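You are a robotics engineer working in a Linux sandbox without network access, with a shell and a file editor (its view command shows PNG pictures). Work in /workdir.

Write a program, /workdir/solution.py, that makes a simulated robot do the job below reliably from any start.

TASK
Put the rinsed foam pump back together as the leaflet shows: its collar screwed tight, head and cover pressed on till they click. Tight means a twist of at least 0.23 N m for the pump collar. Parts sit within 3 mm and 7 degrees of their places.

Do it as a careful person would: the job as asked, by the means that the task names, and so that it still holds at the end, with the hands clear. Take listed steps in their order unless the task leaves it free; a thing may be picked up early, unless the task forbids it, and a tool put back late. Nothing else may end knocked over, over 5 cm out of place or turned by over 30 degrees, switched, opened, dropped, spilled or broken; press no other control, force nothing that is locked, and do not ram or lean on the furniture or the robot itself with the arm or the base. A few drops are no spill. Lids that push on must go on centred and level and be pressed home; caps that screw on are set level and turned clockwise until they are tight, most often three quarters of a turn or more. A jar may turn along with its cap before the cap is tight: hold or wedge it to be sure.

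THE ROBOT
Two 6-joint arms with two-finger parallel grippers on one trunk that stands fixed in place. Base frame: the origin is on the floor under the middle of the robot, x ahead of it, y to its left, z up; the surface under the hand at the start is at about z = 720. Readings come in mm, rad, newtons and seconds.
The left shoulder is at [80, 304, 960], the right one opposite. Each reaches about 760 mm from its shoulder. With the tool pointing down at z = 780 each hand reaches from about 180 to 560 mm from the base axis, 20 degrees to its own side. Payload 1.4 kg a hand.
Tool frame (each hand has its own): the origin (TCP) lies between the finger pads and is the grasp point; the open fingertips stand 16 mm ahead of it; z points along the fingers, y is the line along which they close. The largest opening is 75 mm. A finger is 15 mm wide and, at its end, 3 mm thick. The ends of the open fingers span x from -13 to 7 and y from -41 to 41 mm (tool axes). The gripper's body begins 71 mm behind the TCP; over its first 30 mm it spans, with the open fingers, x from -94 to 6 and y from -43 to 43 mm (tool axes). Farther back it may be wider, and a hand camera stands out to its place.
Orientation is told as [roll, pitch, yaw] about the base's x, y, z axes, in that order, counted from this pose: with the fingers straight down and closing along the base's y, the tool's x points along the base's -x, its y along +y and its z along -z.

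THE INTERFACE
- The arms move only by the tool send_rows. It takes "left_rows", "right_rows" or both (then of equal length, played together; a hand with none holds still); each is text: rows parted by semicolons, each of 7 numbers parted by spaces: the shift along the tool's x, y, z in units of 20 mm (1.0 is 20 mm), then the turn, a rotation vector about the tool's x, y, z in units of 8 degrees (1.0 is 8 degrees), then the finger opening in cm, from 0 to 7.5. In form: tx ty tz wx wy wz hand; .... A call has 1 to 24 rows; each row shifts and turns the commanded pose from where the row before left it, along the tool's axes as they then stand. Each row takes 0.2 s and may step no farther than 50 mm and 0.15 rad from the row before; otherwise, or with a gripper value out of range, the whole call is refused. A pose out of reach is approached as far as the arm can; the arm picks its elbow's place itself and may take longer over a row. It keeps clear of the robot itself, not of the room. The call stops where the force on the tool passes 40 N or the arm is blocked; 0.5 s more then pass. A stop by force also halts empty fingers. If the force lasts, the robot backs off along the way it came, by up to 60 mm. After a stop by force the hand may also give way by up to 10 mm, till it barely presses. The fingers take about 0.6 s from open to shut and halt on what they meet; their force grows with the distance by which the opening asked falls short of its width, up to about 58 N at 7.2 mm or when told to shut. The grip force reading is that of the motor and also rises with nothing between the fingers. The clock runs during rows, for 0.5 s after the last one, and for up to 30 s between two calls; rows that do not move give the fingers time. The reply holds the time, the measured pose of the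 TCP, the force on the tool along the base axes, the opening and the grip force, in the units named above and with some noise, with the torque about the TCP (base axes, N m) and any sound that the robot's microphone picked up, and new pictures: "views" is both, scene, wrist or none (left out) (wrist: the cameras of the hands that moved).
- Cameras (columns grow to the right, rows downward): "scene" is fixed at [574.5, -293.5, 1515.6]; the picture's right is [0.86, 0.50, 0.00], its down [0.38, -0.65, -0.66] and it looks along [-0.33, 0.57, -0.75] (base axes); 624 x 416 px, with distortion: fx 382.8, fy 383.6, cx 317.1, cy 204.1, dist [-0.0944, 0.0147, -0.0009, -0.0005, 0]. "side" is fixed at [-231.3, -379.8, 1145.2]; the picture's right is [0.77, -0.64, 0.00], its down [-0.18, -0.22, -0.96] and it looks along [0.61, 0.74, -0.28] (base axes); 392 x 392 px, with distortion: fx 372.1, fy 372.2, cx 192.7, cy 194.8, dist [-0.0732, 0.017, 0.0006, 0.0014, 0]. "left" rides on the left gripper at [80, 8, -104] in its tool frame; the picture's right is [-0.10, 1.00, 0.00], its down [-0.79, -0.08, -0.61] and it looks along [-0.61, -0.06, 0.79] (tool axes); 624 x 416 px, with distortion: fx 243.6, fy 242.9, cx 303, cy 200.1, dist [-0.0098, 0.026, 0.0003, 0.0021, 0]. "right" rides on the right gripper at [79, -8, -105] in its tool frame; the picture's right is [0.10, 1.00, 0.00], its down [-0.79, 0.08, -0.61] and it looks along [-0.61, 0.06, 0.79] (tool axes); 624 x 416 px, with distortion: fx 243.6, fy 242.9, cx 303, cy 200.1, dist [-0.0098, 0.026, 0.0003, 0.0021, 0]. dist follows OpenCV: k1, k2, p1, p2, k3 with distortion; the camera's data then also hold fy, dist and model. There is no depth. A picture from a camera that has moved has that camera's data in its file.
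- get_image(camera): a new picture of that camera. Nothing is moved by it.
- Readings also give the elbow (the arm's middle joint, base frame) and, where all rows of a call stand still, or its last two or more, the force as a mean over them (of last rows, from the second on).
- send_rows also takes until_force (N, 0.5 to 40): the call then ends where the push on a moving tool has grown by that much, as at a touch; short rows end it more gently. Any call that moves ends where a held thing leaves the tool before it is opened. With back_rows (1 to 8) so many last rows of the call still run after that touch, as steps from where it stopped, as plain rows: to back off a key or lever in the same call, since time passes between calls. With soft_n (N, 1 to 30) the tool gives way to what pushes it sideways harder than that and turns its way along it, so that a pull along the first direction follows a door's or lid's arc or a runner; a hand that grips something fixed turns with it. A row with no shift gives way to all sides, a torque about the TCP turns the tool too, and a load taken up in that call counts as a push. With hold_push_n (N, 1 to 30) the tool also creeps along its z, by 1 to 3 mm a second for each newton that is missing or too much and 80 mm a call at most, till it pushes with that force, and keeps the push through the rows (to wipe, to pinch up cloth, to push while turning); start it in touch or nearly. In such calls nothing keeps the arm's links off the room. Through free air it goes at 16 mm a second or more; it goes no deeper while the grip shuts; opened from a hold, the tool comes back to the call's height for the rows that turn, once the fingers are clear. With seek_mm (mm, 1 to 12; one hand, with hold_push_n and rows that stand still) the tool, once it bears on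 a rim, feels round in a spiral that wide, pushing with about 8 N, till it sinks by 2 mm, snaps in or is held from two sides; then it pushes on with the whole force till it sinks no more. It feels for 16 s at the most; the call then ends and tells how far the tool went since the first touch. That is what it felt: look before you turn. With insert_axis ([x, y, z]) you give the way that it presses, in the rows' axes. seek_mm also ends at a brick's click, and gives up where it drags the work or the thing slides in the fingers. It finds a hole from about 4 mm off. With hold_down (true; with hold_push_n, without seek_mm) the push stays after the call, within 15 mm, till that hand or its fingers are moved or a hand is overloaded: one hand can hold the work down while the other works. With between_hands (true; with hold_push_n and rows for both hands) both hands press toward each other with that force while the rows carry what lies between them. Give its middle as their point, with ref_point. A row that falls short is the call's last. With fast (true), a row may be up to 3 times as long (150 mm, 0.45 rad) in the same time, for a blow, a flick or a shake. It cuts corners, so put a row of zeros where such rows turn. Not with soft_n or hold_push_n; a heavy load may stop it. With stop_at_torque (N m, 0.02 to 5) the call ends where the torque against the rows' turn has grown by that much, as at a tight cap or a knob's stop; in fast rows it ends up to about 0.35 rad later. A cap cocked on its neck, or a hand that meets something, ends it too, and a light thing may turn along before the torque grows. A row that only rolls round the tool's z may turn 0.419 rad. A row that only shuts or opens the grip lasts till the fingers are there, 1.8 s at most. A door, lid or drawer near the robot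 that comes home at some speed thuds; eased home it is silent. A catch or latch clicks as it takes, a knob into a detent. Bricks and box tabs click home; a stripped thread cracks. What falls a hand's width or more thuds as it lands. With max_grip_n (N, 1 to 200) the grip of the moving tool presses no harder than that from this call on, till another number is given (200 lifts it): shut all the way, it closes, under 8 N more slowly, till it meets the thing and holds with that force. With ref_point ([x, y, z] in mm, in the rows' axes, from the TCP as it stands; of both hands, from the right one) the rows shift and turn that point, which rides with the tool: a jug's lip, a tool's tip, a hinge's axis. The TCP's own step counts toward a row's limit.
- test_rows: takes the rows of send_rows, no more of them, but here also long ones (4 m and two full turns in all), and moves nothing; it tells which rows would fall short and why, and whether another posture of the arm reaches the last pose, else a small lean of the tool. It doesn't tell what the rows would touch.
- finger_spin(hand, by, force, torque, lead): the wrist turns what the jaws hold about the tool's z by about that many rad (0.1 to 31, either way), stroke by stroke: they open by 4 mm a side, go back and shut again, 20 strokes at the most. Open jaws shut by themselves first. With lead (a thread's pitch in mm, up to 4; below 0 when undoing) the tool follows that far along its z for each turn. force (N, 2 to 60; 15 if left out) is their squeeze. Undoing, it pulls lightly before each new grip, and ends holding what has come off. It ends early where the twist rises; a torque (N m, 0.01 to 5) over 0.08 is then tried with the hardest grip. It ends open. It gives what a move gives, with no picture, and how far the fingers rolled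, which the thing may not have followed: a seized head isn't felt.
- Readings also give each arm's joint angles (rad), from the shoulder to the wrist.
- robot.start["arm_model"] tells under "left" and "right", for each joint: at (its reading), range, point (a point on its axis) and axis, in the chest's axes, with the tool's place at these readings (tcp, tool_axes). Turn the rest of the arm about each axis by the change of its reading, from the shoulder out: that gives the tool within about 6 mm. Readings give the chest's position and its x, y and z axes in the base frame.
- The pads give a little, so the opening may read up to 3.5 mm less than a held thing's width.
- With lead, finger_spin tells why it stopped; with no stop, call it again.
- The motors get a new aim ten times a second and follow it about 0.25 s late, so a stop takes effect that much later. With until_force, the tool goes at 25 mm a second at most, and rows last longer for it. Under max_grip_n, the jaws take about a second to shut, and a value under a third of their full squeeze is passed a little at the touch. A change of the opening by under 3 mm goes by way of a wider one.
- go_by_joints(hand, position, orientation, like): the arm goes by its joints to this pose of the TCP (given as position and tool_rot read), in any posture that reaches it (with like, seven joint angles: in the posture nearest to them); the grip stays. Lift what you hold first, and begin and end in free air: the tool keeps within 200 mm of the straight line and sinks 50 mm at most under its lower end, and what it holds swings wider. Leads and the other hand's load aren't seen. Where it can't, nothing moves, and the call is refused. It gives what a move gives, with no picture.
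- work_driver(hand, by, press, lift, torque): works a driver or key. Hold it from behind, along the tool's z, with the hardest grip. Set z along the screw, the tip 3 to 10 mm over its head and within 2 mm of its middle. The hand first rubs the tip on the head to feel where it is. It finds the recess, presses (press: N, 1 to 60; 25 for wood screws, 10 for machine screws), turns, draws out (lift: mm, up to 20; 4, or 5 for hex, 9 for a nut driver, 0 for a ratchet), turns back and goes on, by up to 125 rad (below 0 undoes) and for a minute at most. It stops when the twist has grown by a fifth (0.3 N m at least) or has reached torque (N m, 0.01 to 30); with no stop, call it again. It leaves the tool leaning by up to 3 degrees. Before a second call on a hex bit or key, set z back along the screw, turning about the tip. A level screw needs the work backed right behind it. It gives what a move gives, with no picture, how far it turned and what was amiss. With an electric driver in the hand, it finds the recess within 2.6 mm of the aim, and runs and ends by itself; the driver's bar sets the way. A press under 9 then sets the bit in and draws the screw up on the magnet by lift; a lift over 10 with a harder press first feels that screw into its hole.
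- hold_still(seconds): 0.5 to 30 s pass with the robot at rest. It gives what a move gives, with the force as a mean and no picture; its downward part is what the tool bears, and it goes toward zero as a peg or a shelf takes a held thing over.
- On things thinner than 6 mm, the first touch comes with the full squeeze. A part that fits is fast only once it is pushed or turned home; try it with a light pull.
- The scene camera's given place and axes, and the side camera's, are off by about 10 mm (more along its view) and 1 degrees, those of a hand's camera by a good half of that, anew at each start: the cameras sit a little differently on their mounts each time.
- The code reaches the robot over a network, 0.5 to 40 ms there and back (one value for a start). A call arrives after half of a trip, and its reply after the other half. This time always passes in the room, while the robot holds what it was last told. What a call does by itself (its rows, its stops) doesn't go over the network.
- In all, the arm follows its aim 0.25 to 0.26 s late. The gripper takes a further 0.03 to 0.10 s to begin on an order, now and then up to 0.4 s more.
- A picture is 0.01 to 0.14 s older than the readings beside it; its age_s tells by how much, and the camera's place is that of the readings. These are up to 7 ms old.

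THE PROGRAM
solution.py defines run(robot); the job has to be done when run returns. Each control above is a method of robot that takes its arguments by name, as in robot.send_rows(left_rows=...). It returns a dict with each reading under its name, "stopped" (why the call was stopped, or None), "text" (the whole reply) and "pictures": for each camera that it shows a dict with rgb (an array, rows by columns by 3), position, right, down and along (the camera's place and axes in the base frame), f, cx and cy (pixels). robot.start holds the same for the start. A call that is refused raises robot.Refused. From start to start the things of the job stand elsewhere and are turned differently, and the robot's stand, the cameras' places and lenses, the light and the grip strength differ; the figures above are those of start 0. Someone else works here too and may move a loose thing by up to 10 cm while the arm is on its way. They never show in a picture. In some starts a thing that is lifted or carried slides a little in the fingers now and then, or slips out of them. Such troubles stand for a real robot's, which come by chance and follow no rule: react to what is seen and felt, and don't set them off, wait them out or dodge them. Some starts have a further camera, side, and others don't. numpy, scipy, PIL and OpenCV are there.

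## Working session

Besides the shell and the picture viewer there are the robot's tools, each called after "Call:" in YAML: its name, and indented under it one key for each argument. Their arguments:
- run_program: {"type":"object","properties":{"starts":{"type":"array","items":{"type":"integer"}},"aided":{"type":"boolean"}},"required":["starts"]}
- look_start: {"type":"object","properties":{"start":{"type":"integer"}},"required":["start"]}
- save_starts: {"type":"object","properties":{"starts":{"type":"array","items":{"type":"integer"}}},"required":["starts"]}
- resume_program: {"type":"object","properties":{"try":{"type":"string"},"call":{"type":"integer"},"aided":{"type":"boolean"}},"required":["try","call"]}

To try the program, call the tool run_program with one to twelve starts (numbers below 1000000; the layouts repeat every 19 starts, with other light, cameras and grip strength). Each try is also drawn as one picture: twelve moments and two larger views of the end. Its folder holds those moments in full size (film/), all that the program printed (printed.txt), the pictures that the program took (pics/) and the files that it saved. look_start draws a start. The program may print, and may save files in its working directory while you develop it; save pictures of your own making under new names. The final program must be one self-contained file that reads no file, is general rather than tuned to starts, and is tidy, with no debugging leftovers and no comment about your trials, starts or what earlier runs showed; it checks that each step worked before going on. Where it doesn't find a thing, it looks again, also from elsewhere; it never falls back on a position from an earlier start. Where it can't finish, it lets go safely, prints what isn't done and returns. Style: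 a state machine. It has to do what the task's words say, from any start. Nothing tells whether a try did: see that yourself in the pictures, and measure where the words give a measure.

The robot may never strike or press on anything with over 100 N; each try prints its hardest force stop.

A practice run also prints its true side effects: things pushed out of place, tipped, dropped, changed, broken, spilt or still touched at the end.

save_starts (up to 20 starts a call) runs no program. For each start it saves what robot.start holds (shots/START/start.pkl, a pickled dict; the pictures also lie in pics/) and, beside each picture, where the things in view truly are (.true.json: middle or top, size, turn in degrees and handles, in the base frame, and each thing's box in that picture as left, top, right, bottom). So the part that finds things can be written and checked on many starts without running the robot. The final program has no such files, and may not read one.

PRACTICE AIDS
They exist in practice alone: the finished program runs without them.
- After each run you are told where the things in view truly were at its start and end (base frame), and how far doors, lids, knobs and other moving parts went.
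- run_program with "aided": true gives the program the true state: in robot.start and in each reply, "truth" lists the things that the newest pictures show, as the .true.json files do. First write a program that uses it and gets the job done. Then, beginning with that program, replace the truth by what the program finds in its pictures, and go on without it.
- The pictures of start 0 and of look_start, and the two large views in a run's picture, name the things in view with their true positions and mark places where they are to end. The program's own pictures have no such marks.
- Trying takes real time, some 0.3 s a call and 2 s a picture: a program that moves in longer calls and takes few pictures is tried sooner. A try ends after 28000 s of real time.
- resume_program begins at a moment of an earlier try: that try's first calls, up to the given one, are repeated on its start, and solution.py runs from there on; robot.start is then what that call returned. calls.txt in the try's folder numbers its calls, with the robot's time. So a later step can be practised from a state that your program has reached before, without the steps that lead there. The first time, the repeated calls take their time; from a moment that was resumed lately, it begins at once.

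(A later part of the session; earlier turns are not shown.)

```bash
cd /workdir/dev; cat src/4_room.py src/5_arm.py
```

```text
# ---------------------------------------------------------------- the room

def block(origin, axes, low, high):
    low, high = np.array(low, float), np.array(high, float)
    return origin + axes @ (low + high) / 2, axes, (high - low) / 2


class Room:
    """The parts on the table, and named lists of boxes for all else that the arms must keep clear of.

    While a part is missing, the table counts as higher by clutter, the height of that part.
    """

    def __init__(self, chest):
        self.parts, self.clutter = {}, 0.0
        self.blocks = {"robot": [block(chest, np.eye(3), low, high) for low, high in (
            ((-300, -430, -400), (167, 430, -88)), ((-300, -75, -90), (-10, 75, 900)),
            ((0, 240, -90), (122, 360, 40)), ((0, -360, -90), (122, -240, 40)))]}

    def distance(self, points, without=()):
        """From each point to the nearest thing, up to 90 mm."""
        flat = points.reshape(-1, 3)
        nearest = np.full(len(flat), 90.0) if "table" in without else np.minimum(flat[:, 2] - TABLE - self.clutter, 90)
        x, y, z = np.ascontiguousarray(flat.T)

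        def within(middle, reach):
            return np.nonzero((z < middle[2] + reach[2]) & (np.abs(x - middle[0]) < reach[0])
                              & (np.abs(y - middle[1]) < reach[1]))[0]

        for name, blocks in self.blocks.items():
            for middle, axes, half in blocks if name not in without else ():
                near = within(middle, np.abs(axes) @ half + 90)
                out = np.abs(axes.T @ (flat[near] - middle).T) - half[:, None]
                nearest[near] = np.minimum(nearest[near], norm(np.maximum(out, 0).T) + np.minimum(out.max(0), 0))
        for kind, body in self.parts.items():
            if kind not in without:
                near = within(body.middle, np.abs(body.axis) * kind.height / 2 + kind.radius + 90)
                nearest[near] = np.minimum(nearest[near], body.distance(flat[near]))
        return nearest.reshape(points.shape[:-1])

    def in_sight(self, eyes, points, without=()):
        """Whether nothing known stands between eyes and points."""
        way = eyes - points
        reach = np.minimum(np.arange(12, 200, 5.0), norm(way)[..., None])
        lines = np.broadcast_to(points, way.shape)[..., None, :] + reach[..., None] * unit(way)[..., None, :]
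        return self.distance(lines, (*without, "table")).min(-1) > 1

    def behind_holder(self, eye, points):
        hidden = np.zeros(len(points), bool)
        for middle, axes, half in self.blocks.get("holder", ())[2:]:
            start, way = (eye - middle) @ axes, (points - eye) @ axes + 1e-9
            near, far = (-np.sign(way) * half - start) / way, (np.sign(way) * half - start) / way
            hidden |= (near.max(1) < np.minimum(far.min(1), 1)) & (far.min(1) > 0)
        return hidden

    def is_free(self, point, kind):
        """Whether a point is outside all things but the given part, and not in or over an upright one."""
        point = np.r_[point[:2], max(point[2], TABLE + HOLDER_PLATE + 3)]
        inside = [norm(point[:2] - other.middle[:2]) < other.kind.radius + 2
                  for other in self.parts.values() if other.kind is not kind and abs(other.axis[2]) > 0.94]
        return not any(inside) and self.distance(point, (kind, "table", *["holder"] * (kind is PIN))) > 0.5

    def has_room_for(self, body):
        if body.upright and body.kind is not PIN and self.distance(body.at(3.5), (body.kind, "table")) < 3:
            return False
        return all(self.is_free(body.at(share * body.kind.height), body.kind) for share in (0.4, 0.6, 0.85))


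WORK_AREA = (160, -190), (630, 530)


def around(xy, reach):
    return np.maximum(xy[:2] - reach, WORK_AREA[0]), np.minimum(xy[:2] + reach, WORK_AREA[1])


def spots(views, kind, region):
    """Places on the table where most views show a patch like the part, the likeliest first."""
    (x0, y0), (x1, y1) = region
    xs, ys = np.arange(x0, x1, 3.0), np.arange(y0, y1, 3.0)
    points = grid(xs, ys, [TABLE + min(kind.radius, kind.height / 2) + 3]).reshape(len(xs), len(ys), 3)
    total, weight = 0.0, 0.5
    for view in views:
        pixels = view.project(points)
        seen = sample(view.open, pixels) * np.minimum(1, 300 / norm(points - view.eye)).astype(np.float32) ** 2
        image = sample(view.channel(kind.tint, 1.0), pixels) * seen
        fine, wide = (cv2.GaussianBlur(image, (0, 0), s) / (cv2.GaussianBlur(seen, (0, 0), s) + 1e-3)
                      for s in (kind.radius / 8, 4 + kind.radius / 2.5))
        total, weight = total + seen * np.tanh((fine - wide) / (2 * kind.contrast)), weight + seen
    merit = cv2.GaussianBlur(total / weight, (0, 0), kind.radius / 6)
    while merit.max() > 0:
        xy = points.reshape(-1, 3)[merit.argmax(), :2]
        merit[norm(points[..., :2] - xy) < 12 + kind.radius / 2] = -1
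        yield xy


def other_ways(kind, xy):
    """A part lying or upside down, with the bulk of its outline over xy."""
    heights = np.arange(kind.height)
    areas = np.array([kind.radius_at(h, h) for h in heights]) ** 2
    bulk = areas @ heights / areas.sum() - kind.height / 2
    for slope, level in kind.rests():
        for heading in circle(24) if slope < 2.9 else [] if kind is SPRING else [0.0]:
            axis = np.array([np.sin(slope) * np.cos(heading), np.sin(slope) * np.sin(heading), np.cos(slope)])
            yield Body(kind, np.r_[xy - bulk * axis[:2], TABLE + level], axis)


def nearest_views(views, room, body, count=6):
    ends = np.array([body.at(0), body.middle, body.at(body.kind.height)])
    ends[:, 2] = np.maximum(ends[:, 2], TABLE + 8)
    views = [view for view in views if view.shows(ends).any()]
    if not views:
        return views
    clear = room.in_sight(np.array([view.eye for view in views])[:, None], ends, (body.kind,))
    shown = (clear & [view.shows(ends) for view in views]).sum(1)
    order = np.argsort([norm(view.eye - body.middle) for view in views] - 150 * shown)
    return [views[k] for k in order[:count] if shown[k]]


def refine(views, body):
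    """A rough find, fitted to the views and scored anew."""
    spread = (6, 6, 0.7, 0.0002) if abs(body.axis[2]) > 0.99 else (6, 6, 2.5, 0.15)
    body, = fit(views, [body], [spread], reaches=(3.5, 2.5, 1.5, 1.5))
    return best_shift(views, body, np.zeros((1, 3)))


def standing_ways(room, kind, xy):
    """A part upright at xy: the way it is put ready and, close to the holder, on its plate."""
    by_holder = kind is not PIN and any(norm(np.maximum(np.abs((np.r_[xy, TABLE] - middle) @ axes) - half, 0)) < 12
                                        for middle, axes, half in room.blocks.get("holder", ()))
    return [as_laid_out(kind, xy)] + [standing(kind, xy, HOLDER_PLATE)] * by_holder


def scan(views, room, kind, region):
    """Rough places of a large upright part, the likeliest first."""
    (x0, y0), (x1, y1) = region
    found = []
    for xy in grid(np.arange(x0 + 35, x1 + 35, 70), np.arange(y0 + 35, y1 + 35, 70)):
        near = nearest_views(views, room, standing(kind, xy), 4)
        found.append(best_shift(near, standing(kind, xy), grid(span(36, 3.6), span(36, 3.6), [0]), 36))
    return [body.middle[:2] for body in sorted(found, key=lambda body: -body.score)]


def search(views, room, kind, region):
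    """The best find of a part in a region of the table, or None."""
    def free(places, count):
        places = (xy for xy in places if room.is_free(np.r_[xy, TABLE + kind.radius], kind))
        return [(xy, nearest_views(views, room, standing(kind, xy))) for xy in islice(places, count)]

    patches, found = free(spots(views, kind, region), 10), []
    shifts = grid(span(18, 2), span(18, 2), [0])
    for xy, near in [] if kind is BARREL else free(scan(views, room, kind, region), 6) if kind.pale else patches:
        found += filter(room.has_room_for, [best_shift(near, body, shifts) for body in standing_ways(room, kind, xy)])
    if max((body.score for body in found), default=0) < (0.55 if kind.pale else 0.7):
        shifts = grid(span(15, 2.5), span(15, 2.5), [0])
        for xy, near in patches[:4]:
            ways = filter(room.has_room_for, [best_shift(near[:4], body, shifts) for body in other_ways(kind, xy)])
            found += sorted(ways, key=lambda body: -body.score)[:2]
    found = [refine(nearest_views(views, room, body), body) for body in sorted(found, key=lambda b: -b.score)[:4]]
    best = max(found, key=lambda body: body.score + 0.06 * body.upright, default=None)
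    least = 0.4 if kind is BOTTLE else 0.6 if best and kind is SPRING and not best.upright else 0.48
    return best if best and best.score > least else None


def outline_of(corners, step):
    """Edge points, tangents and outward ways of a flat polygon."""
    corners = np.array(corners, float)
    found = []
    for a, b in zip(corners, np.roll(corners, -1, 0)):
        along = unit(b - a)
        away = a - corners.mean(0)
        count = max(1, int(norm(b - a) / step))
        found += [(a + f * (b - a), along, unit(away - along * (away @ along))) for f in (np.arange(count) + 0.5) / count]
    return np.array(found).transpose(1, 0, 2)


def best_placing(views, outlines, placings, shifts):
    """Merit, origin and axes at which outlines, each with its tint, fit the views best."""
    best = -np.inf, None, None
    for origin, axes in placings:
        merit = 0
        for edges, tint in outlines:
            placed = edges @ axes.T + np.array([origin, np.zeros(3), np.zeros(3)])[:, None]
            merit = merit + match(views, lambda _: placed, tint, 0.15, shifts, 40)
        if merit.max() > best[0]:
            best = merit.max(), origin + shifts[merit.argmax()], axes
    return best


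def cage_top():
    """The outlines of the white top of the holder's cage and of the hole in it, in the holder's axes."""
    hole = outline_of([120, 0, 84] + 8.5 * about(2, circle(20))[:, :, 0], 9) * np.array([1, 1, -1])[:, None, None]
    return [(outline_of([(91, -22, 84), (149, -22, 84), (149, 22, 84), (91, 22, 84)], 4), GREY), (hole, GREY)]


def align(view, holder, point):
    """Shifts a view's camera so that it sees the holder's cage where the map has it, if point is beside that."""
    middle, axes, _ = holder[4]
    if norm((point - middle)[:2]) > 60:
        return
    found = origin = middle - axes @ [120, 0, 81]
    for steps in (span(13, 1), span(1.2, 0.3)):
        merit, found, _ = best_placing([view], cage_top(), [(found, axes)], grid(steps, steps, steps))
    trace("align", merit, origin - found)
    if merit - (norm(origin - found) / 25) ** 2 > 0.95:
        view.place(view.shift + origin - found)
        view.mask()


def find_holder(views, pin):
    """The holder's plate, its rail with the pin in the middle, and the cage at its end."""
    views = sorted(views, key=lambda view: norm(view.eye - pin.middle))[:7]
    outlines = [(outline_of([(-71, -30, 5), (158, -30, 5), (158, 30, 5), (-71, 30, 5)], 10), GREY), cage_top()[0]]
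    origin = np.r_[pin.middle[:2], TABLE]
    axes = best_placing(views, outlines, [(origin, about(2, a)) for a in circle(150)], grid([-2, 2], [-2, 2], [0]))[2]
    axes = best_placing(views, outlines, [(origin, axes @ about(2, a)) for a in span(0.04, 0.008)], np.zeros((1, 3)))[2]
    return [block(origin, axes, low, high) for low, high in (
        ((-71, -30, -9), (158, 30, HOLDER_PLATE)), ((-65, -12, 0), (69, 12, HOLDER_RAIL)),
        ((91, -22, 0), (96, 22, 84)), ((144, -22, 0), (149, 22, 84)), ((91, -22, 78), (149, 22, 84)),
        ((91, -22, 0), (149, 22, 12)))]


def find_leaflet(views):
    """The leaflet on its stand, found by the yellow disc on it and then by its edges."""
    slope = about(1, -1.1)
    middle = slope @ [46, -126, 0]
    disc = outline_of(middle + 31 * about(2, circle(30))[:, :, 0] @ slope.T, 20), COLLAR.tint
    sheet = outline_of(np.array([(0, 210, 0), (0, -210, 0), (120, -210, 0), (120, 210, 0)]) @ slope.T, 12), GREY
    places = [(np.r_[xy, TABLE], np.eye(3)) for xy in grid(np.arange(450, 680, 60), np.arange(0, 420, 60))]
    origin = best_placing(views, [disc], places, grid(span(30, 4), span(30, 4), [0]))[1]
    places = [(origin + middle - about(2, a) @ middle, about(2, a)) for a in span(0.15, 0.015)]
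    _, origin, axes = best_placing(views, [disc, sheet], places, grid(span(8, 2), span(8, 2), [0]))
    return [block(origin, axes @ slope, (-5, -214, -150), (302, 214, 4))]


def find_housings(views, rightmost):
    """The row of tall filter housings on the right, and all that stands beyond it."""
    region = (180, -330), (600, min(-90, rightmost - 40))
    shifts = grid(span(18, 2), span(18, 2), [0])
    found = [best_shift(views, standing(HOUSING, xy), shifts) for xy in islice(spots(views, HOUSING, region), 10)]
    best = max(found, key=lambda body: body.score + 0.002 * body.middle[1])
    edge = best.middle[1] + HOUSING.radius + 6
    return [block(np.zeros(3), np.eye(3), (150, -900, 0), (best.middle[0] + 230, edge, TABLE + HOUSING.height + 4)),
            block(np.zeros(3), np.eye(3), (480, -900, 0), (900, edge - 90, 1100))]


def find_wall(views):
    """The wall on the left, found by the dark gap along the table's edge."""
    ys = np.arange(380, 640, 2.0)
    points = grid(ys, np.arange(240, 460, 8.0), [TABLE])[:, [1, 0, 2]].reshape(len(ys), -1, 3)
    total, weight = 0.0, 1e-3
    for view in views:
        pixels = view.project(points)
        seen = sample(view.open, pixels) * (300 / norm(points - view.eye)) ** 4
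        total, weight = total + seen * sample(view.channel(GREY), pixels), weight + seen
    light = total / weight
    dip = np.median(np.minimum(light[:-16], light[16:]) - light[8:-8], 1)
    return [block(np.zeros(3), np.eye(3), (0, ys[8 + dip.argmax()] - 3, 0), (900, 900, 1500))]


# ---------------------------------------------------------------- the arms

class Link:
    """The robot and its latest reply."""

    def __init__(self, robot):
        self.robot, self.reply, self.snaps = robot, robot.start, 0

    def send(self, **arguments):
        try:
            self.reply = self.robot.send_rows(**arguments)
        except self.robot.Refused as refusal:
            raise Setback(f"a motion was refused: {refusal}") from None
        self.snaps += any(line.startswith("heard") and ("snap" in line or "click" in line)
                          for line in self.reply["text"].splitlines())

    def look(self, *arms):
        self.send(views="wrist", **{arm.name + "_rows": arm.row(np.zeros(3), np.zeros(3)) for arm in arms})
        return [View(self.reply["pictures"][arm.name], arm) for arm in arms]


class Arm:
    """One arm: its readings, its calibration, what it holds (in tool axes) and its motions."""

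    def __init__(self, link, room, name):
        self.link, self.room, self.name = link, room, name
        self.side = 1 if name == "left" else -1
        self.base = np.array(link.reply["chest position"]) + [60, 300 * self.side, 0]
        self.parked = self.base + [200, 20 * self.side, 40], facing(0.1 * self.side)
        self.other, self.load, self.held_gap, self.barred = None, [], 0.0, []
        self.error, self.offset = np.zeros(15), np.zeros(3)
        self.opening = min(75.0, self.gap)
        picture = link.reply["pictures"][name]
        tcp, rot = self.reading()
        axes = np.array([picture["right"], picture["down"], picture["along"]]).T
        self.eye, self.eye_axes = find_mount(picture, rot.T @ (picture["position"] - tcp), rot.T @ axes,
                                             self.side, self.gap)

    def read(self, what):
        return np.array(self.link.reply[self.name + "_" + what], float)

    @property
    def gap(self):
        return max(float(self.read("finger_gap")), 0.0)

    def reading(self):
        return self.read("position"), Rotation.from_euler("xyz", self.read("tool_rot")).as_matrix() @ DOWN

    def joints(self):
        return inverse(self.base, *self.reading())

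    def true_pose(self, q, error=None):
        error = self.error if error is None else error
        tcp, rot, _ = forward(self.base, q + joint_error(error, q))
        return tcp + error[9:12] + rot @ error[12:], rot

    def pose(self):
        return self.true_pose(self.joints())

    def solve(self, tcp, rot):
        """The joint readings at which the tool truly has this pose."""
        q = inverse(self.base, tcp - self.error[9:12] - rot @ self.error[12:], rot)
        return q - joint_error(self.error, q - joint_error(self.error, q))

    def held(self):
        return [body.moved(*self.pose()) for body in self.load]

    def take(self, bodies):
        tcp, rot = self.pose()
        self.load, self.held_gap = [body.moved(-rot.T @ tcp, rot.T) for body in bodies], self.gap

    def faces(self, point):
        """Whether a point is well in view of the hand's camera."""
        tcp, rot = self.pose()
        sight = (point - tcp - rot @ self.eye) @ rot @ self.eye_axes
        return norm(sight) < 290 and unit(sight)[2] > 0.7

    def outline(self):
        """The arm as it stands, in groups of balls whose convex hulls cover it."""
        q = self.joints()
        links = link_balls(forward(self.base, q + joint_error(self.error, q))[2])
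        return [carried(balls, *self.pose()) for balls in hand_balls(self.gap)] + [links[2:8], links[7:]]

    def balls(self, q, gap=None, load=()):
        """The arm at some joints, as balls with the margin that each piece needs."""
        finger, thumb, palm, camera = hand_balls(self.gap if gap is None else gap)
        hand = np.vstack([finger, thumb, palm + [0, 0, 0, 4], camera + [0, 0, 0, 5]] + [body.balls() for body in load])
        links = link_balls(forward(self.base, q + joint_error(self.error, q))[2]) + [0, 0, 0, 8]
        return np.concatenate([links[..., 2:, :], carried(hand, *self.true_pose(q))], -2)

    def clearance(self, q, gap=None, load=(), without=(), beside=None, low=False):
        """The room left round the arm at each row of joints, and to the balls beside, if given.

        With low, being close to the table does not count as long as it is not touched.
        """
        free = np.full(len(q), -100.0)
        good = joint_room(q) > 0.03
        if good.any():
            balls = self.balls(q[good], gap, load)
            space = self.room.distance(balls[..., :3], (*without, "table") if low else without)
            space = np.where(balls[..., 2] - balls[..., 3] < TABLE, np.minimum(space, balls[..., 2] - TABLE), space)
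            upper = balls[:, :1, :3] - self.base
            hand = balls[:, 5:, :3] - self.base
            share = np.clip((hand * upper).sum(-1, keepdims=True) / LINKS[0] ** 2, 0, 1)
            space[:, 5:] = np.minimum(space[:, 5:], norm(hand - share * upper) - 46)
            for k in range(0, len(balls), 32) if beside is not None else ():
                apart = (cdist(balls[k:k + 32, :, :3].reshape(-1, 3), beside[:, :3]) - beside[:, 3]).min(1)
                space[k:k + 32] = np.minimum(space[k:k + 32], apart.reshape(-1, space.shape[1]))
            free[good] = (space - balls[..., 3]).min(1)
        return free

    def shuns(self, q):
        """For each row of joints, how often the arm has failed to get to about there."""
        return (np.abs(q[..., None, :] - np.reshape(self.barred, (-1, 6))).max(-1) < 0.15).sum(-1)

    def row(self, shift, rotation):
        return " ".join(f"{v:.4f}" for v in (*shift / 20, *np.degrees(rotation) / 8, self.opening / 10))

    def play(self, tcps, rots, **options):
        """Runs through read poses. False where a stop that the options asked for ended it early."""
        tcp, rot = self.reading()
        rows = []
        for next_tcp, next_rot in zip(tcps, rots):
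            rows.append(self.row(rot.T @ (next_tcp - tcp), turn_vector(rot.T @ next_rot)))
            tcp, rot = next_tcp, next_rot
        for first in range(0, len(rows), 24):
            self.link.send(**{self.name + "_rows": ";".join(rows[first:first + 24])}, **options)
            if self.load and not self.holds():
                raise Setback(f"the {self.load[0].kind.name} left the fingers")
            if "out of reach" in self.link.reply["text"]:
                self.barred.append(inverse(self.base, tcp, rot))
                raise Setback(f"the {self.name} arm could not get there")
            if self.link.reply["stopped"]:
                if "until_force" in options or "stop_at_torque" in options:
                    return False
                raise Setback(self.link.reply["stopped"])
        return True

    def holds(self):
        return self.gap > max(0.6 * self.held_gap - 0.5, 0.6)

    @staticmethod
    def eased(steps):
        share = np.linspace(0, 1, 2 + int(1.5 * steps))[1:, None]
        return share * share * (3 - 2 * share)

    def line(self, tcp, rot=None, step=20, **options):
        """Goes straight to a pose. Each call also makes up for what the last one fell short."""
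        q = self.solve(tcp, self.pose()[1] if rot is None else rot)
        if joint_room(q) < -0.05:
            raise Setback(f"a pose is out of the {self.name} arm's reach")
        (start, start_rot), (end, end_rot, _) = self.reading(), forward(self.base, q)
        rotation = turn_vector(start_rot.T @ end_rot)
        share = self.eased(max(norm(end - start) / step, norm(rotation) / min(0.13, step / 100)))
        return self.play(start + share * (end - start), start_rot @ turn(share * rotation), **options)

    def settle(self, tcp, rot, within=1.2):
        """Makes up for sag and friction, but does not go on pushing against something."""
        rest = self.read("ft_force")
        for _ in range(3):
            if norm(self.pose()[0] - tcp) < within or norm(self.read("ft_force") - rest) > 7:
                break
            self.line(tcp, rot, step=8)

    def nudge(self, shift):
        """A small shift in a single row, which scatters less than a longer motion does."""
        tcp, rot = self.reading()
        self.play([tcp + rot @ self.pose()[1].T @ shift], [rot])

    def twist(self, angle):
        """Turns the hand about the plumb line through what it pinches."""
        tcp, rot = self.pose()
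        rotation = rot.T @ (angle * UP)
        pinch = np.array([0, 0, PINCH_DEPTH])
        self.link.send(**{self.name + "_rows": self.row(pinch - turn(rotation) @ pinch, rotation)})

    def swing(self, goal):
        """Goes to some joints with all of them turning evenly."""
        start = self.joints()
        tcps, rots, _ = forward(self.base, start + np.linspace(0, 1, 21)[:, None] * (goal - start))
        turns = norm(turn_vector(rots[1:] @ rots[:-1].transpose(0, 2, 1)))
        steps = 20 * max(norm(np.diff(tcps, axis=0)).max() / (25 if self.load else 40), turns.max() / 0.14)
        self.play(*forward(self.base, start + self.eased(steps) * (goal - start))[:2])

    def travel(self, tcp, rot):
        """Goes to a pose by a way that keeps clear of everything."""
        goal = self.solve(tcp, rot)
        if np.abs(goal - self.joints()).max() > 0.015:
            for q in self.route(self.joints(), goal):
                self.swing(q)

    def route(self, start, goal):
        """Joints to pass from start to goal: the cheapest way through a web whose legs are checked as needed."""
        beside = self.other.balls(self.other.joints(), load=self.other.load)
        ends = np.array([start, goal])
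        end_free, end_tcps = self.clearance(ends, None, self.load, (), beside), self.true_pose(ends)[0]
        if end_free[1] < min(-6, end_free[0]):
            self.barred.append(goal)
            raise Setback(f"there is no room for the {self.name} arm where it should go")
        near = np.vstack([self.ways_out(q) for q in ends])
        spread = np.random.default_rng(0).normal(0, 0.35, (8,) + near.shape)
        nodes = np.vstack([near, (near + spread).reshape(-1, 6)])
        nodes = np.vstack([ends, nodes[self.clearance(nodes, None, self.load, (), beside) > 2]])
        costs, checked = cdist(nodes, nodes, "chebyshev") + 0.15, set()
        while len(checked) < 900:
            before = dijkstra(costs, indices=1, return_predecessors=True)[1]
            path = [0]
            while path[-1] != 1 and path[-1] >= 0:
                path.append(before[path[-1]])
            if path[-1] < 0:
                break
            legs = [leg for leg in zip(path, path[1:]) if frozenset(leg) not in checked]
            if not legs:
                return nodes[path[1:]]
            for a, b in legs:
                way = np.linspace(nodes[a], nodes[b], 3 + int(costs[a, b] / 0.05))
                wanted = np.minimum(20, (end_free + 0.3 * norm(self.true_pose(way)[0][:, None] - end_tcps)).min(1) - 1)
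                free = self.clearance(way, None, self.load, (), beside)
                blocked = ((free - np.minimum(wanted, 0.5 * wanted)).min() < -1 or free[1:-1].min() < -50
                           or self.shuns(way[cdist(way, ends, "chebyshev").min(1) > 0.3]).any())
                costs[a, b] = costs[b, a] = np.inf if blocked else costs[a, b] + 0.3 * max((wanted - free).max(), 0)
                checked.add(frozenset((a, b)))
        self.barred.append(goal)
        raise Setback(f"the {self.name} arm has no clear way")

    def ways_out(self, q):
        """Joints to pass on leaving q: above it, behind it, and drawn in toward the shoulder."""
        tcp, rot = self.true_pose(q)
        drawn_in = np.array([q[0], -0.15, 0.15, 0.0, 0.0, q[5]])
        back = tcp + np.array([30 * UP, 70 * UP, 140 * UP, -50 * rot[:, 2], -90 * rot[:, 2] + 30 * UP,
                               90 * unit((self.base - tcp) * [1, 1, 0]) + 30 * UP])
        return np.vstack([self.solve(back, np.array([rot] * len(back))), (q + drawn_in) / 2, drawn_in])

    def park(self):
        self.travel(*self.parked)

    def grip(self, opening, squeeze=None):
        self.opening = float(np.clip(opening, 0, 75))
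        options = {"max_grip_n": squeeze} if squeeze else {}
        self.link.send(**{self.name + "_rows": self.row(np.zeros(3), np.zeros(3))}, **options)
```

```bash
cd /workdir/dev; cat src/6_plans.py
```

```text
# ---------------------------------------------------------------- planning

PINCH_DEPTH = 10.0
APPROACH = 45.0
CAMERA_PITCH = 0.658
WORK_SPOT = np.array([335.0, 150.0])


def ease(arm, tcps, rots, gap, without=(), beside=None):
    """How freely an arm can take each series of poses (last axis): up to 2, and -inf where it cannot."""
    q = arm.solve(tcps, np.broadcast_to(rots, tcps.shape + (3,)))
    merit = np.minimum(joint_room(q).min(-1), 0.45) / 0.45
    able, free = merit > 0.12, np.full(merit.shape, 20.0)
    for k in range(q.shape[-2]):
        free[able] = np.minimum(free[able], arm.clearance(q[able, k], gap, (), without, beside, low=True))
        able &= free > 0
    merit += np.sqrt(np.abs(free) / 20) - 1.5 * np.exp(-np.abs(free) / 2.5) - 2 * arm.shuns(q).max(-1)
    return np.where(able, merit, -np.inf)


def way_out(room, body):
    """The sideways shift, mostly none, after which a part can be lifted straight up."""
    sideways = [np.zeros(3)] + [length * unit(way * [1, 1, 0]) + 3 * UP for length in (10, 30, 55, 80)
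                                for way in (body.axis, *about(2, circle(12))[:, :, 0])]
    balls = body.balls()[:, :3]
    now = room.distance(balls, (body.kind, "table")).min()
    for shift in sideways:
        steps = np.vstack([np.linspace(0.2, 1, 5)[:, None] * shift, shift + np.arange(6, 100, 6)[:, None] * UP])
        if room.distance(balls + steps[:, None], (body.kind, "table")).min() > min(now, 3) - 1.0:
            return shift
    return sideways[0]


@dataclass
class Grip:
    """A way to take a part: at the height pinch, with the fingers set aside along the tool's x."""
    arm: Arm
    body: Body
    pinch: float
    play: float
    aside: float = 0.0
    rot: np.ndarray = None
    merit: float = 0.0

    @property
    def width(self):
        return self.body.kind.width_at(self.pinch)

    @property
    def opening(self):
        return min(self.width + self.play, 75)

    @property
    def tcp(self):
        """Raised where the fingertips would touch the table."""
        tcp = self.body.at(self.pinch) + self.rot @ [self.aside, 0, -PINCH_DEPTH]
        tips = carried(np.vstack(hand_balls(self.opening)[:2]), tcp, self.rot)
        return tcp + UP * np.maximum(TABLE + 1.2 - (tips[..., 2] - tips[..., 3]).min(-1), 0)[..., None]

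    @property
    def load(self):
        return self.body.moved(-self.rot.T @ self.tcp, self.rot.T)

    def on(self, body):
        """This grip on the part where it is seen now, turned with it if the arm can follow."""
        turned = replace(self, body=body, rot=swing_onto(self.body.axis, body.axis) @ self.rot)
        return turned if joint_room(self.arm.solve(turned.tcp, turned.rot)) > 0.05 else replace(self, body=body)

    def approach(self):
        """Shifts along the tool's axes from this grip to where the hand stops to look, the farthest first.

        Beside something tall, the hand looks from farther up as well and comes down away from that.
        """
        sides, backs = np.array([0, -4, 4, -8, 8]), np.array([14, 30, APPROACH, 55, 65, APPROACH + 35])
        tcps = self.tcp + grid(sides, [0], -backs) @ self.rot.T
        free = self.arm.clearance(self.arm.solve(tcps, np.array([self.rot] * len(tcps))), without=(self.body.kind, "table"))
        free = free.reshape(len(sides), -1)
        far = free[0, 2] < 10 and free[0, -1] > free[0, 2] + 3
        side = sides[np.minimum(free[:, :6 if far else 3].min(1), 7).argmax()]
        return grid([side], [0], [-APPROACH - 35, -APPROACH - 20, -14] if far else [-APPROACH, -14])

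    def leanings(self, nozzle):
        """This grip at its best for each lean of the fingers against the part's axis."""
        body = self.body
        heading, lean = grid(circle(36), np.r_[span(np.pi, 0.15), -0.07, 0.07]).T
        rot = frame(body.axis) @ facing(heading, lean)
        keep = (np.abs(rot[:, 2, 1]) < 0.2) & (rot[:, 2, 2] < -0.3)
        rot, lean = rot[keep], lean[keep]
        tcp, out = replace(self, rot=rot).tcp, way_out(self.arm.room, body)
        shut = carried(np.vstack(hand_balls(self.width + 1.5)), tcp, rot)
        poses = np.stack([tcp, *(tcp - back * rot[:, :, 2] for back in (APPROACH / 2, APPROACH))], 1)
        merit = np.minimum(ease(self.arm, poses, rot[:, None], self.opening, (body.kind,)),
                           ease(self.arm, tcp[:, None] + out + np.array([0 * UP, 25 * UP, 50 * UP]), rot[:, None],
                                self.width, (body.kind,)))
        merit -= 2 * np.abs(rot[:, 2, 1]) + 0.5 * (1 + rot[:, 2, 2]) + 1.5 * np.abs(np.sin(lean)) * body.upright
        if nozzle is not None:
            merit -= 4 * np.maximum(np.abs(rot[:, :, 1] @ nozzle) - 0.3, 0)
        able = merit > -np.inf
        merit[able] -= 1.5 * ~self.arm.room.in_sight(poses[able, 1] + rot[able] @ self.arm.eye, body.at(self.pinch), (body.kind,))
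        merit[(body.distance(shut[..., :3]) - shut[..., 3]).min(1) < 0] = -np.inf
        best = [np.nonzero(lean == value)[0][merit[lean == value].argmax()] for value in np.unique(lean)]
        return [replace(self, rot=rot[k], merit=self.merit + merit[k]) for k in best if merit[k] > -np.inf]


def placings(arm, load, width, goal, rise):
    """Merits, TCPs and tool axes for bringing a held part down to goal from rise above it.

    Where the opened fingers would meet the pump, the poses end that much higher.
    """
    rot = turn(circle(36)[:, None] * goal.axis) @ frame(goal.axis) @ frame(load.axis).T
    tcp = goal.middle - rot @ load.middle
    gap, without, lift = width + 8, (load.kind,), 0.0
    if goal.upright and goal.at(0)[2] > TABLE + 10:
        fingers, lifts = carried(np.vstack(hand_balls(gap)[:2]), tcp[0], rot[0]), np.arange(0, 60, 0.5)
        free = (arm.room.distance(fingers[:, :3] + lifts[:, None, None] * UP, without) - fingers[:, 3]).min(1)
        lift = lifts[free < 1.5].max(initial=-0.5) + 0.5
    tcp = tcp + lift * UP
    merit = ease(arm, tcp[:, None] + np.array([4, 25, max(rise - lift, 50)])[:, None] * UP, rot[:, None], gap, without)
    return merit - 5 * np.abs(rot[:, 2, 1]), tcp, rot


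def best_grip(arms, body, pinches, goals, rise, nozzle=None):
    """The best grip that leads to one of the goals (pairs of merit and Body), and that goal.

    Narrower openings and grips beside the part's middle are tried where the room is tight.
    """
    best = -np.inf, None, None
    ends = [body] + [replace(body, axis=-body.axis)] * (body.kind is SPRING and not body.upright)
    for play, aside, cost in ((22, 0, 0.0), (22, -3, 0.3), (11, 0, 0.5), (11, -3, 0.8), (11, 3, 0.9)):
        for arm, end, pinch in product(arms, ends, pinches):
            handicap = cost + 0.5 * (arm.side < 0)
            if best[0] > max((worth for worth, _ in goals), default=-9) + 3.4 - handicap:
                continue
            grips = Grip(arm, end, pinch, play, aside, merit=-handicap).leanings(nozzle)
            for grip, (worth, goal) in product(sorted(grips, key=lambda grip: -grip.merit), goals):
                if grip.merit + worth + 2 > best[0]:
                    total = grip.merit + worth + placings(arm, grip.load, grip.width, goal, rise)[0].max()
                    best = max(best, (total, grip, goal), key=lambda option: option[0])
    return best


def spot_merit(room, kind, xy):
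    """How good places are for setting a part down: clear of other things, and handy for both arms."""
    points = np.c_[xy, np.full(len(xy), TABLE + 15)]
    free = room.distance(points, (kind, "table")) - kind.radius
    return np.minimum(free, 55) / 30 - 3 * (free < 12) - (norm(xy - WORK_SPOT) / 130) ** 2


def free_spots(room, kind, count):
    xy = grid(np.arange(250, 450, 10), np.arange(-40, 340, 10))
    merit = spot_merit(room, kind, xy)
    for _ in range(count):
        yield merit.max(), xy[merit.argmax()]
        merit[norm(xy - xy[merit.argmax()]) < 50] = -np.inf


def waysides(arms, body, seat, rise):
    """Merits and poses in which a part may be set down, to be taken from there in a better grip."""
    room, kind = arms[0].room, body.kind
    spots = list(free_spots(room, kind, 4))
    found = [(merit + 3, standing(kind, xy)) for merit, xy in spots if kind.stands]
    lying = []
    for merit, xy in spots if seat and not body.upright else ():
        for rest in list(other_ways(kind, xy))[::2]:
            if abs(rest.axis[2]) < 0.9 and room.distance(rest.balls()[:, :3], (kind, "table")).min() > 14:
                grips = Grip(arms[0], rest, kind.pinch, 22).leanings(None)
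                onward = [grip.merit + placings(grip.arm, grip.load, grip.width, seat, rise)[0].max() for grip in grips]
                lying += [(merit / 2 + max(onward) - 3, rest)] if onward and max(onward) > -np.inf else []
        if len(lying) > 5:
            break
    return found + sorted(lying, key=lambda option: -option[0])[:8]


def viewpoints(arm, target, rises, distances, without=()):
    """Merits, TCPs, tool axes and sight lines of poses from which the camera sees target beside the fingers."""
    heading, rise, distance, below, aside = grid(circle(24), rises, distances, (0.15, 0.4), (-0.5, 0, 0.5)).T
    sight = np.c_[np.cos(rise) * np.cos(heading), np.cos(rise) * np.sin(heading), -np.sin(rise)]
    eye = target - distance[:, None] * sight
    rot = facing(heading + aside, np.pi / 2 - rise + below - CAMERA_PITCH)
    tcp = eye - rot @ arm.eye
    merit = ease(arm, tcp[:, None], rot[:, None], 75.0) - distance / 120 - 0.2 * np.abs(aside)
    keep = merit > -np.inf
    keep[keep] = arm.clearance(arm.solve(tcp[keep], rot[keep]), 75.0) > 12
    keep[keep] = arm.room.in_sight(eye[keep], target, without)
    return merit[keep], tcp[keep], rot[keep], sight[keep]


def plan_watch(arm, mouth, merits, paths, rots):
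    """Which of an arm's paths to take, and a pose from which the other hand then watches from the side."""
    view_merits, view_tcps, view_rots, sights = viewpoints(arm.other, mouth, (0.2, 0.4, 0.6), (150, 180, 215, 260), SEAT)
    view_joints = arm.other.solve(view_tcps, view_rots)
    coming = np.linspace(arm.other.solve(*arm.other.parked), view_joints, 8, axis=1)[:, 3:-1]
    best = -np.inf, None, None
    for k in np.argsort(-merits)[:24:2]:
        if merits[k] == -np.inf or not len(sights):
            break
        joints = arm.solve(paths[k], np.array([rots[k]] * len(paths[k])))
        beside = arm.balls(joints, arm.gap + 12, arm.load).reshape(-1, 4)
        own_sight = unit((mouth - paths[k, 0] - rots[k] @ arm.eye) * [1, 1, 0])
        across = np.abs(np.cross(own_sight, unit(sights * [1, 1, 0]))[:, 2])
        merit = merits[k] + view_merits + 3 * np.minimum(across, 0.92)
        chosen = np.argsort(-merit)[:400]
        free = arm.other.clearance(view_joints[chosen], 75.0, without=(*SEAT, "table"), beside=beside)
        merit = np.where(free > 14, merit[chosen] + np.minimum(free, 35) / 25, -np.inf)
        chosen, merit = chosen[np.argsort(-merit)[:200:5]], -np.sort(-merit)[:200:5]
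        free = arm.other.clearance(coming[chosen].reshape(-1, 6), 75.0, without=(*SEAT, "table"), beside=beside)
        merit += np.minimum(free.reshape(len(chosen), -1).min(1), 0) / 25
        if merit.max() > best[0]:
            v = chosen[merit.argmax()]
            best = merit.max(), k, (view_tcps[v], view_rots[v])
    if best[1] is None:
        raise Setback("there is no room for both hands at the pump")
    return best[1:]


def plan_insertion(arm, goal, rise, mouth):
    """The inserting hand's last pose, and the pose of the other hand that watches."""
    merits, tcps, rots = placings(arm, arm.load[0], arm.gap, goal, rise)
    top = goal.middle[2] + rise - (rots[0] @ arm.load[0].middle)[2]
    paths = tcps[:, None] + np.linspace(0, max(top - tcps[0, 2], 50), 3)[:, None] * UP
    k, watch = plan_watch(arm, mouth, merits, paths, rots)
    return (tcps[k], rots[k]), watch


def collar_poses(xy, yaws, lift=0.0, lean=0.0):
    rot = facing(yaws, lean)
    return np.r_[xy[:2], TABLE + SEAT[COLLAR] + 3 + COLLAR.pinch + lift] - PINCH_DEPTH * rot[..., 2], rot


def stroke_range(arm, xy):
    """The widest run of yaws through which a hand can turn the collar, from the highest down."""
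    yaws = np.arctan2(*(xy - arm.base[:2])[::-1]) - span(2.4, 0.07)
    tcp, rot = collar_poses(xy, yaws)
    able = ease(arm, tcp[:, None] + np.array([0 * UP, 45 * UP]), rot[:, None], 75.0, SEAT) > 0.9
    runs = np.split(np.arange(len(yaws)), np.nonzero(np.diff(able))[0] + 1)
    return yaws[max(runs, key=lambda run: able[run].sum())] if able.any() else yaws[:0]


HOLD_HEIGHT, HOLD_APPROACH, HOLD_TURN = 42.0, 60.0, 0.6


@dataclass
class Hold:
    """How one hand holds the bottle, at xy and lift over the table, while the other turns the collar.

    The turning hand leans by lean, takes the collar at first_yaw and starts each stroke at yaw.
    """
    xy: np.ndarray
    lift: float
    rot: np.ndarray
    first_yaw: float
    yaw: float
    lean: float
    down: tuple = None


def plan_hold(turner, spot):
    """The merit of the best Hold, and that Hold. There is room for both hands only with the pump lifted."""
    holder, best = turner.other, (-np.inf, None)
    heading, lean = grid(circle(36), (1.3, 1.4, 1.5)).T
    rots, tilts, yaws = facing(heading, lean), np.array([0, -0.25, -0.5]), circle(36)
    tcp, rot = collar_poses(spot, yaws, 0, tilts[:, None])
    taking = ease(turner, np.stack([tcp, tcp - 40 * rot[..., 2], tcp + 80 * UP], -2), rot[..., None, :, :], 72.0, PUMP_BELOW_MESH)
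    for xy, lift in product((spot, *grid((330, 390), (80, 160))), (50, 80, 130)):
        worth = -lift / 150 - norm(xy - spot) / 150
        if worth + 6 < best[0]:
            continue
        tcps = np.r_[xy, TABLE + lift + HOLD_HEIGHT] - np.array([4, HOLD_APPROACH])[:, None] * rots[:, None, :, 2]
        merits = worth + ease(holder, tcps, rots[:, None], 75.0, PUMP_BELOW_MESH)
        merits[holder.clearance(holder.solve(tcps[:, 0], rots), 75.0, without=PUMP_BELOW_MESH) < 4] = -np.inf
        for k in np.argsort(-merits)[:8]:
            if merits[k] + 4 <= best[0]:
                break
            middle, tilt = grid(heading[k] + span(0.6, 0.3), tilts).T
            tcp, rot = collar_poses(xy, middle[:, None] + [HOLD_TURN / 2, 0, -HOLD_TURN / 2], lift, tilt[:, None])
            beside = holder.balls(holder.solve(tcps[k, 0], rots[k]), 75.0)
            free = turner.clearance(turner.solve(tcp, rot).reshape(-1, 6), 62.0, (), PUMP_BELOW_MESH, beside)
            free = free.reshape(-1, 3).min(1)
            merit = merits[k] + ease(turner, tcp, rot, 62.0, PUMP_BELOW_MESH) + np.minimum(free, 30) / 15 + tilt
            merit += np.tile(np.minimum(taking.max(1) - 1.5, 0), len(merit) // len(tilts))
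            merit[free < 10] = -np.inf
            j = merit.argmax()
            if merit[j] > best[0]:
                best = merit[j], Hold(xy, lift, rots[k], yaws[taking[j % len(tilts)].argmax()],
                                      middle[j] + HOLD_TURN / 2, tilt[j])
    return best
```

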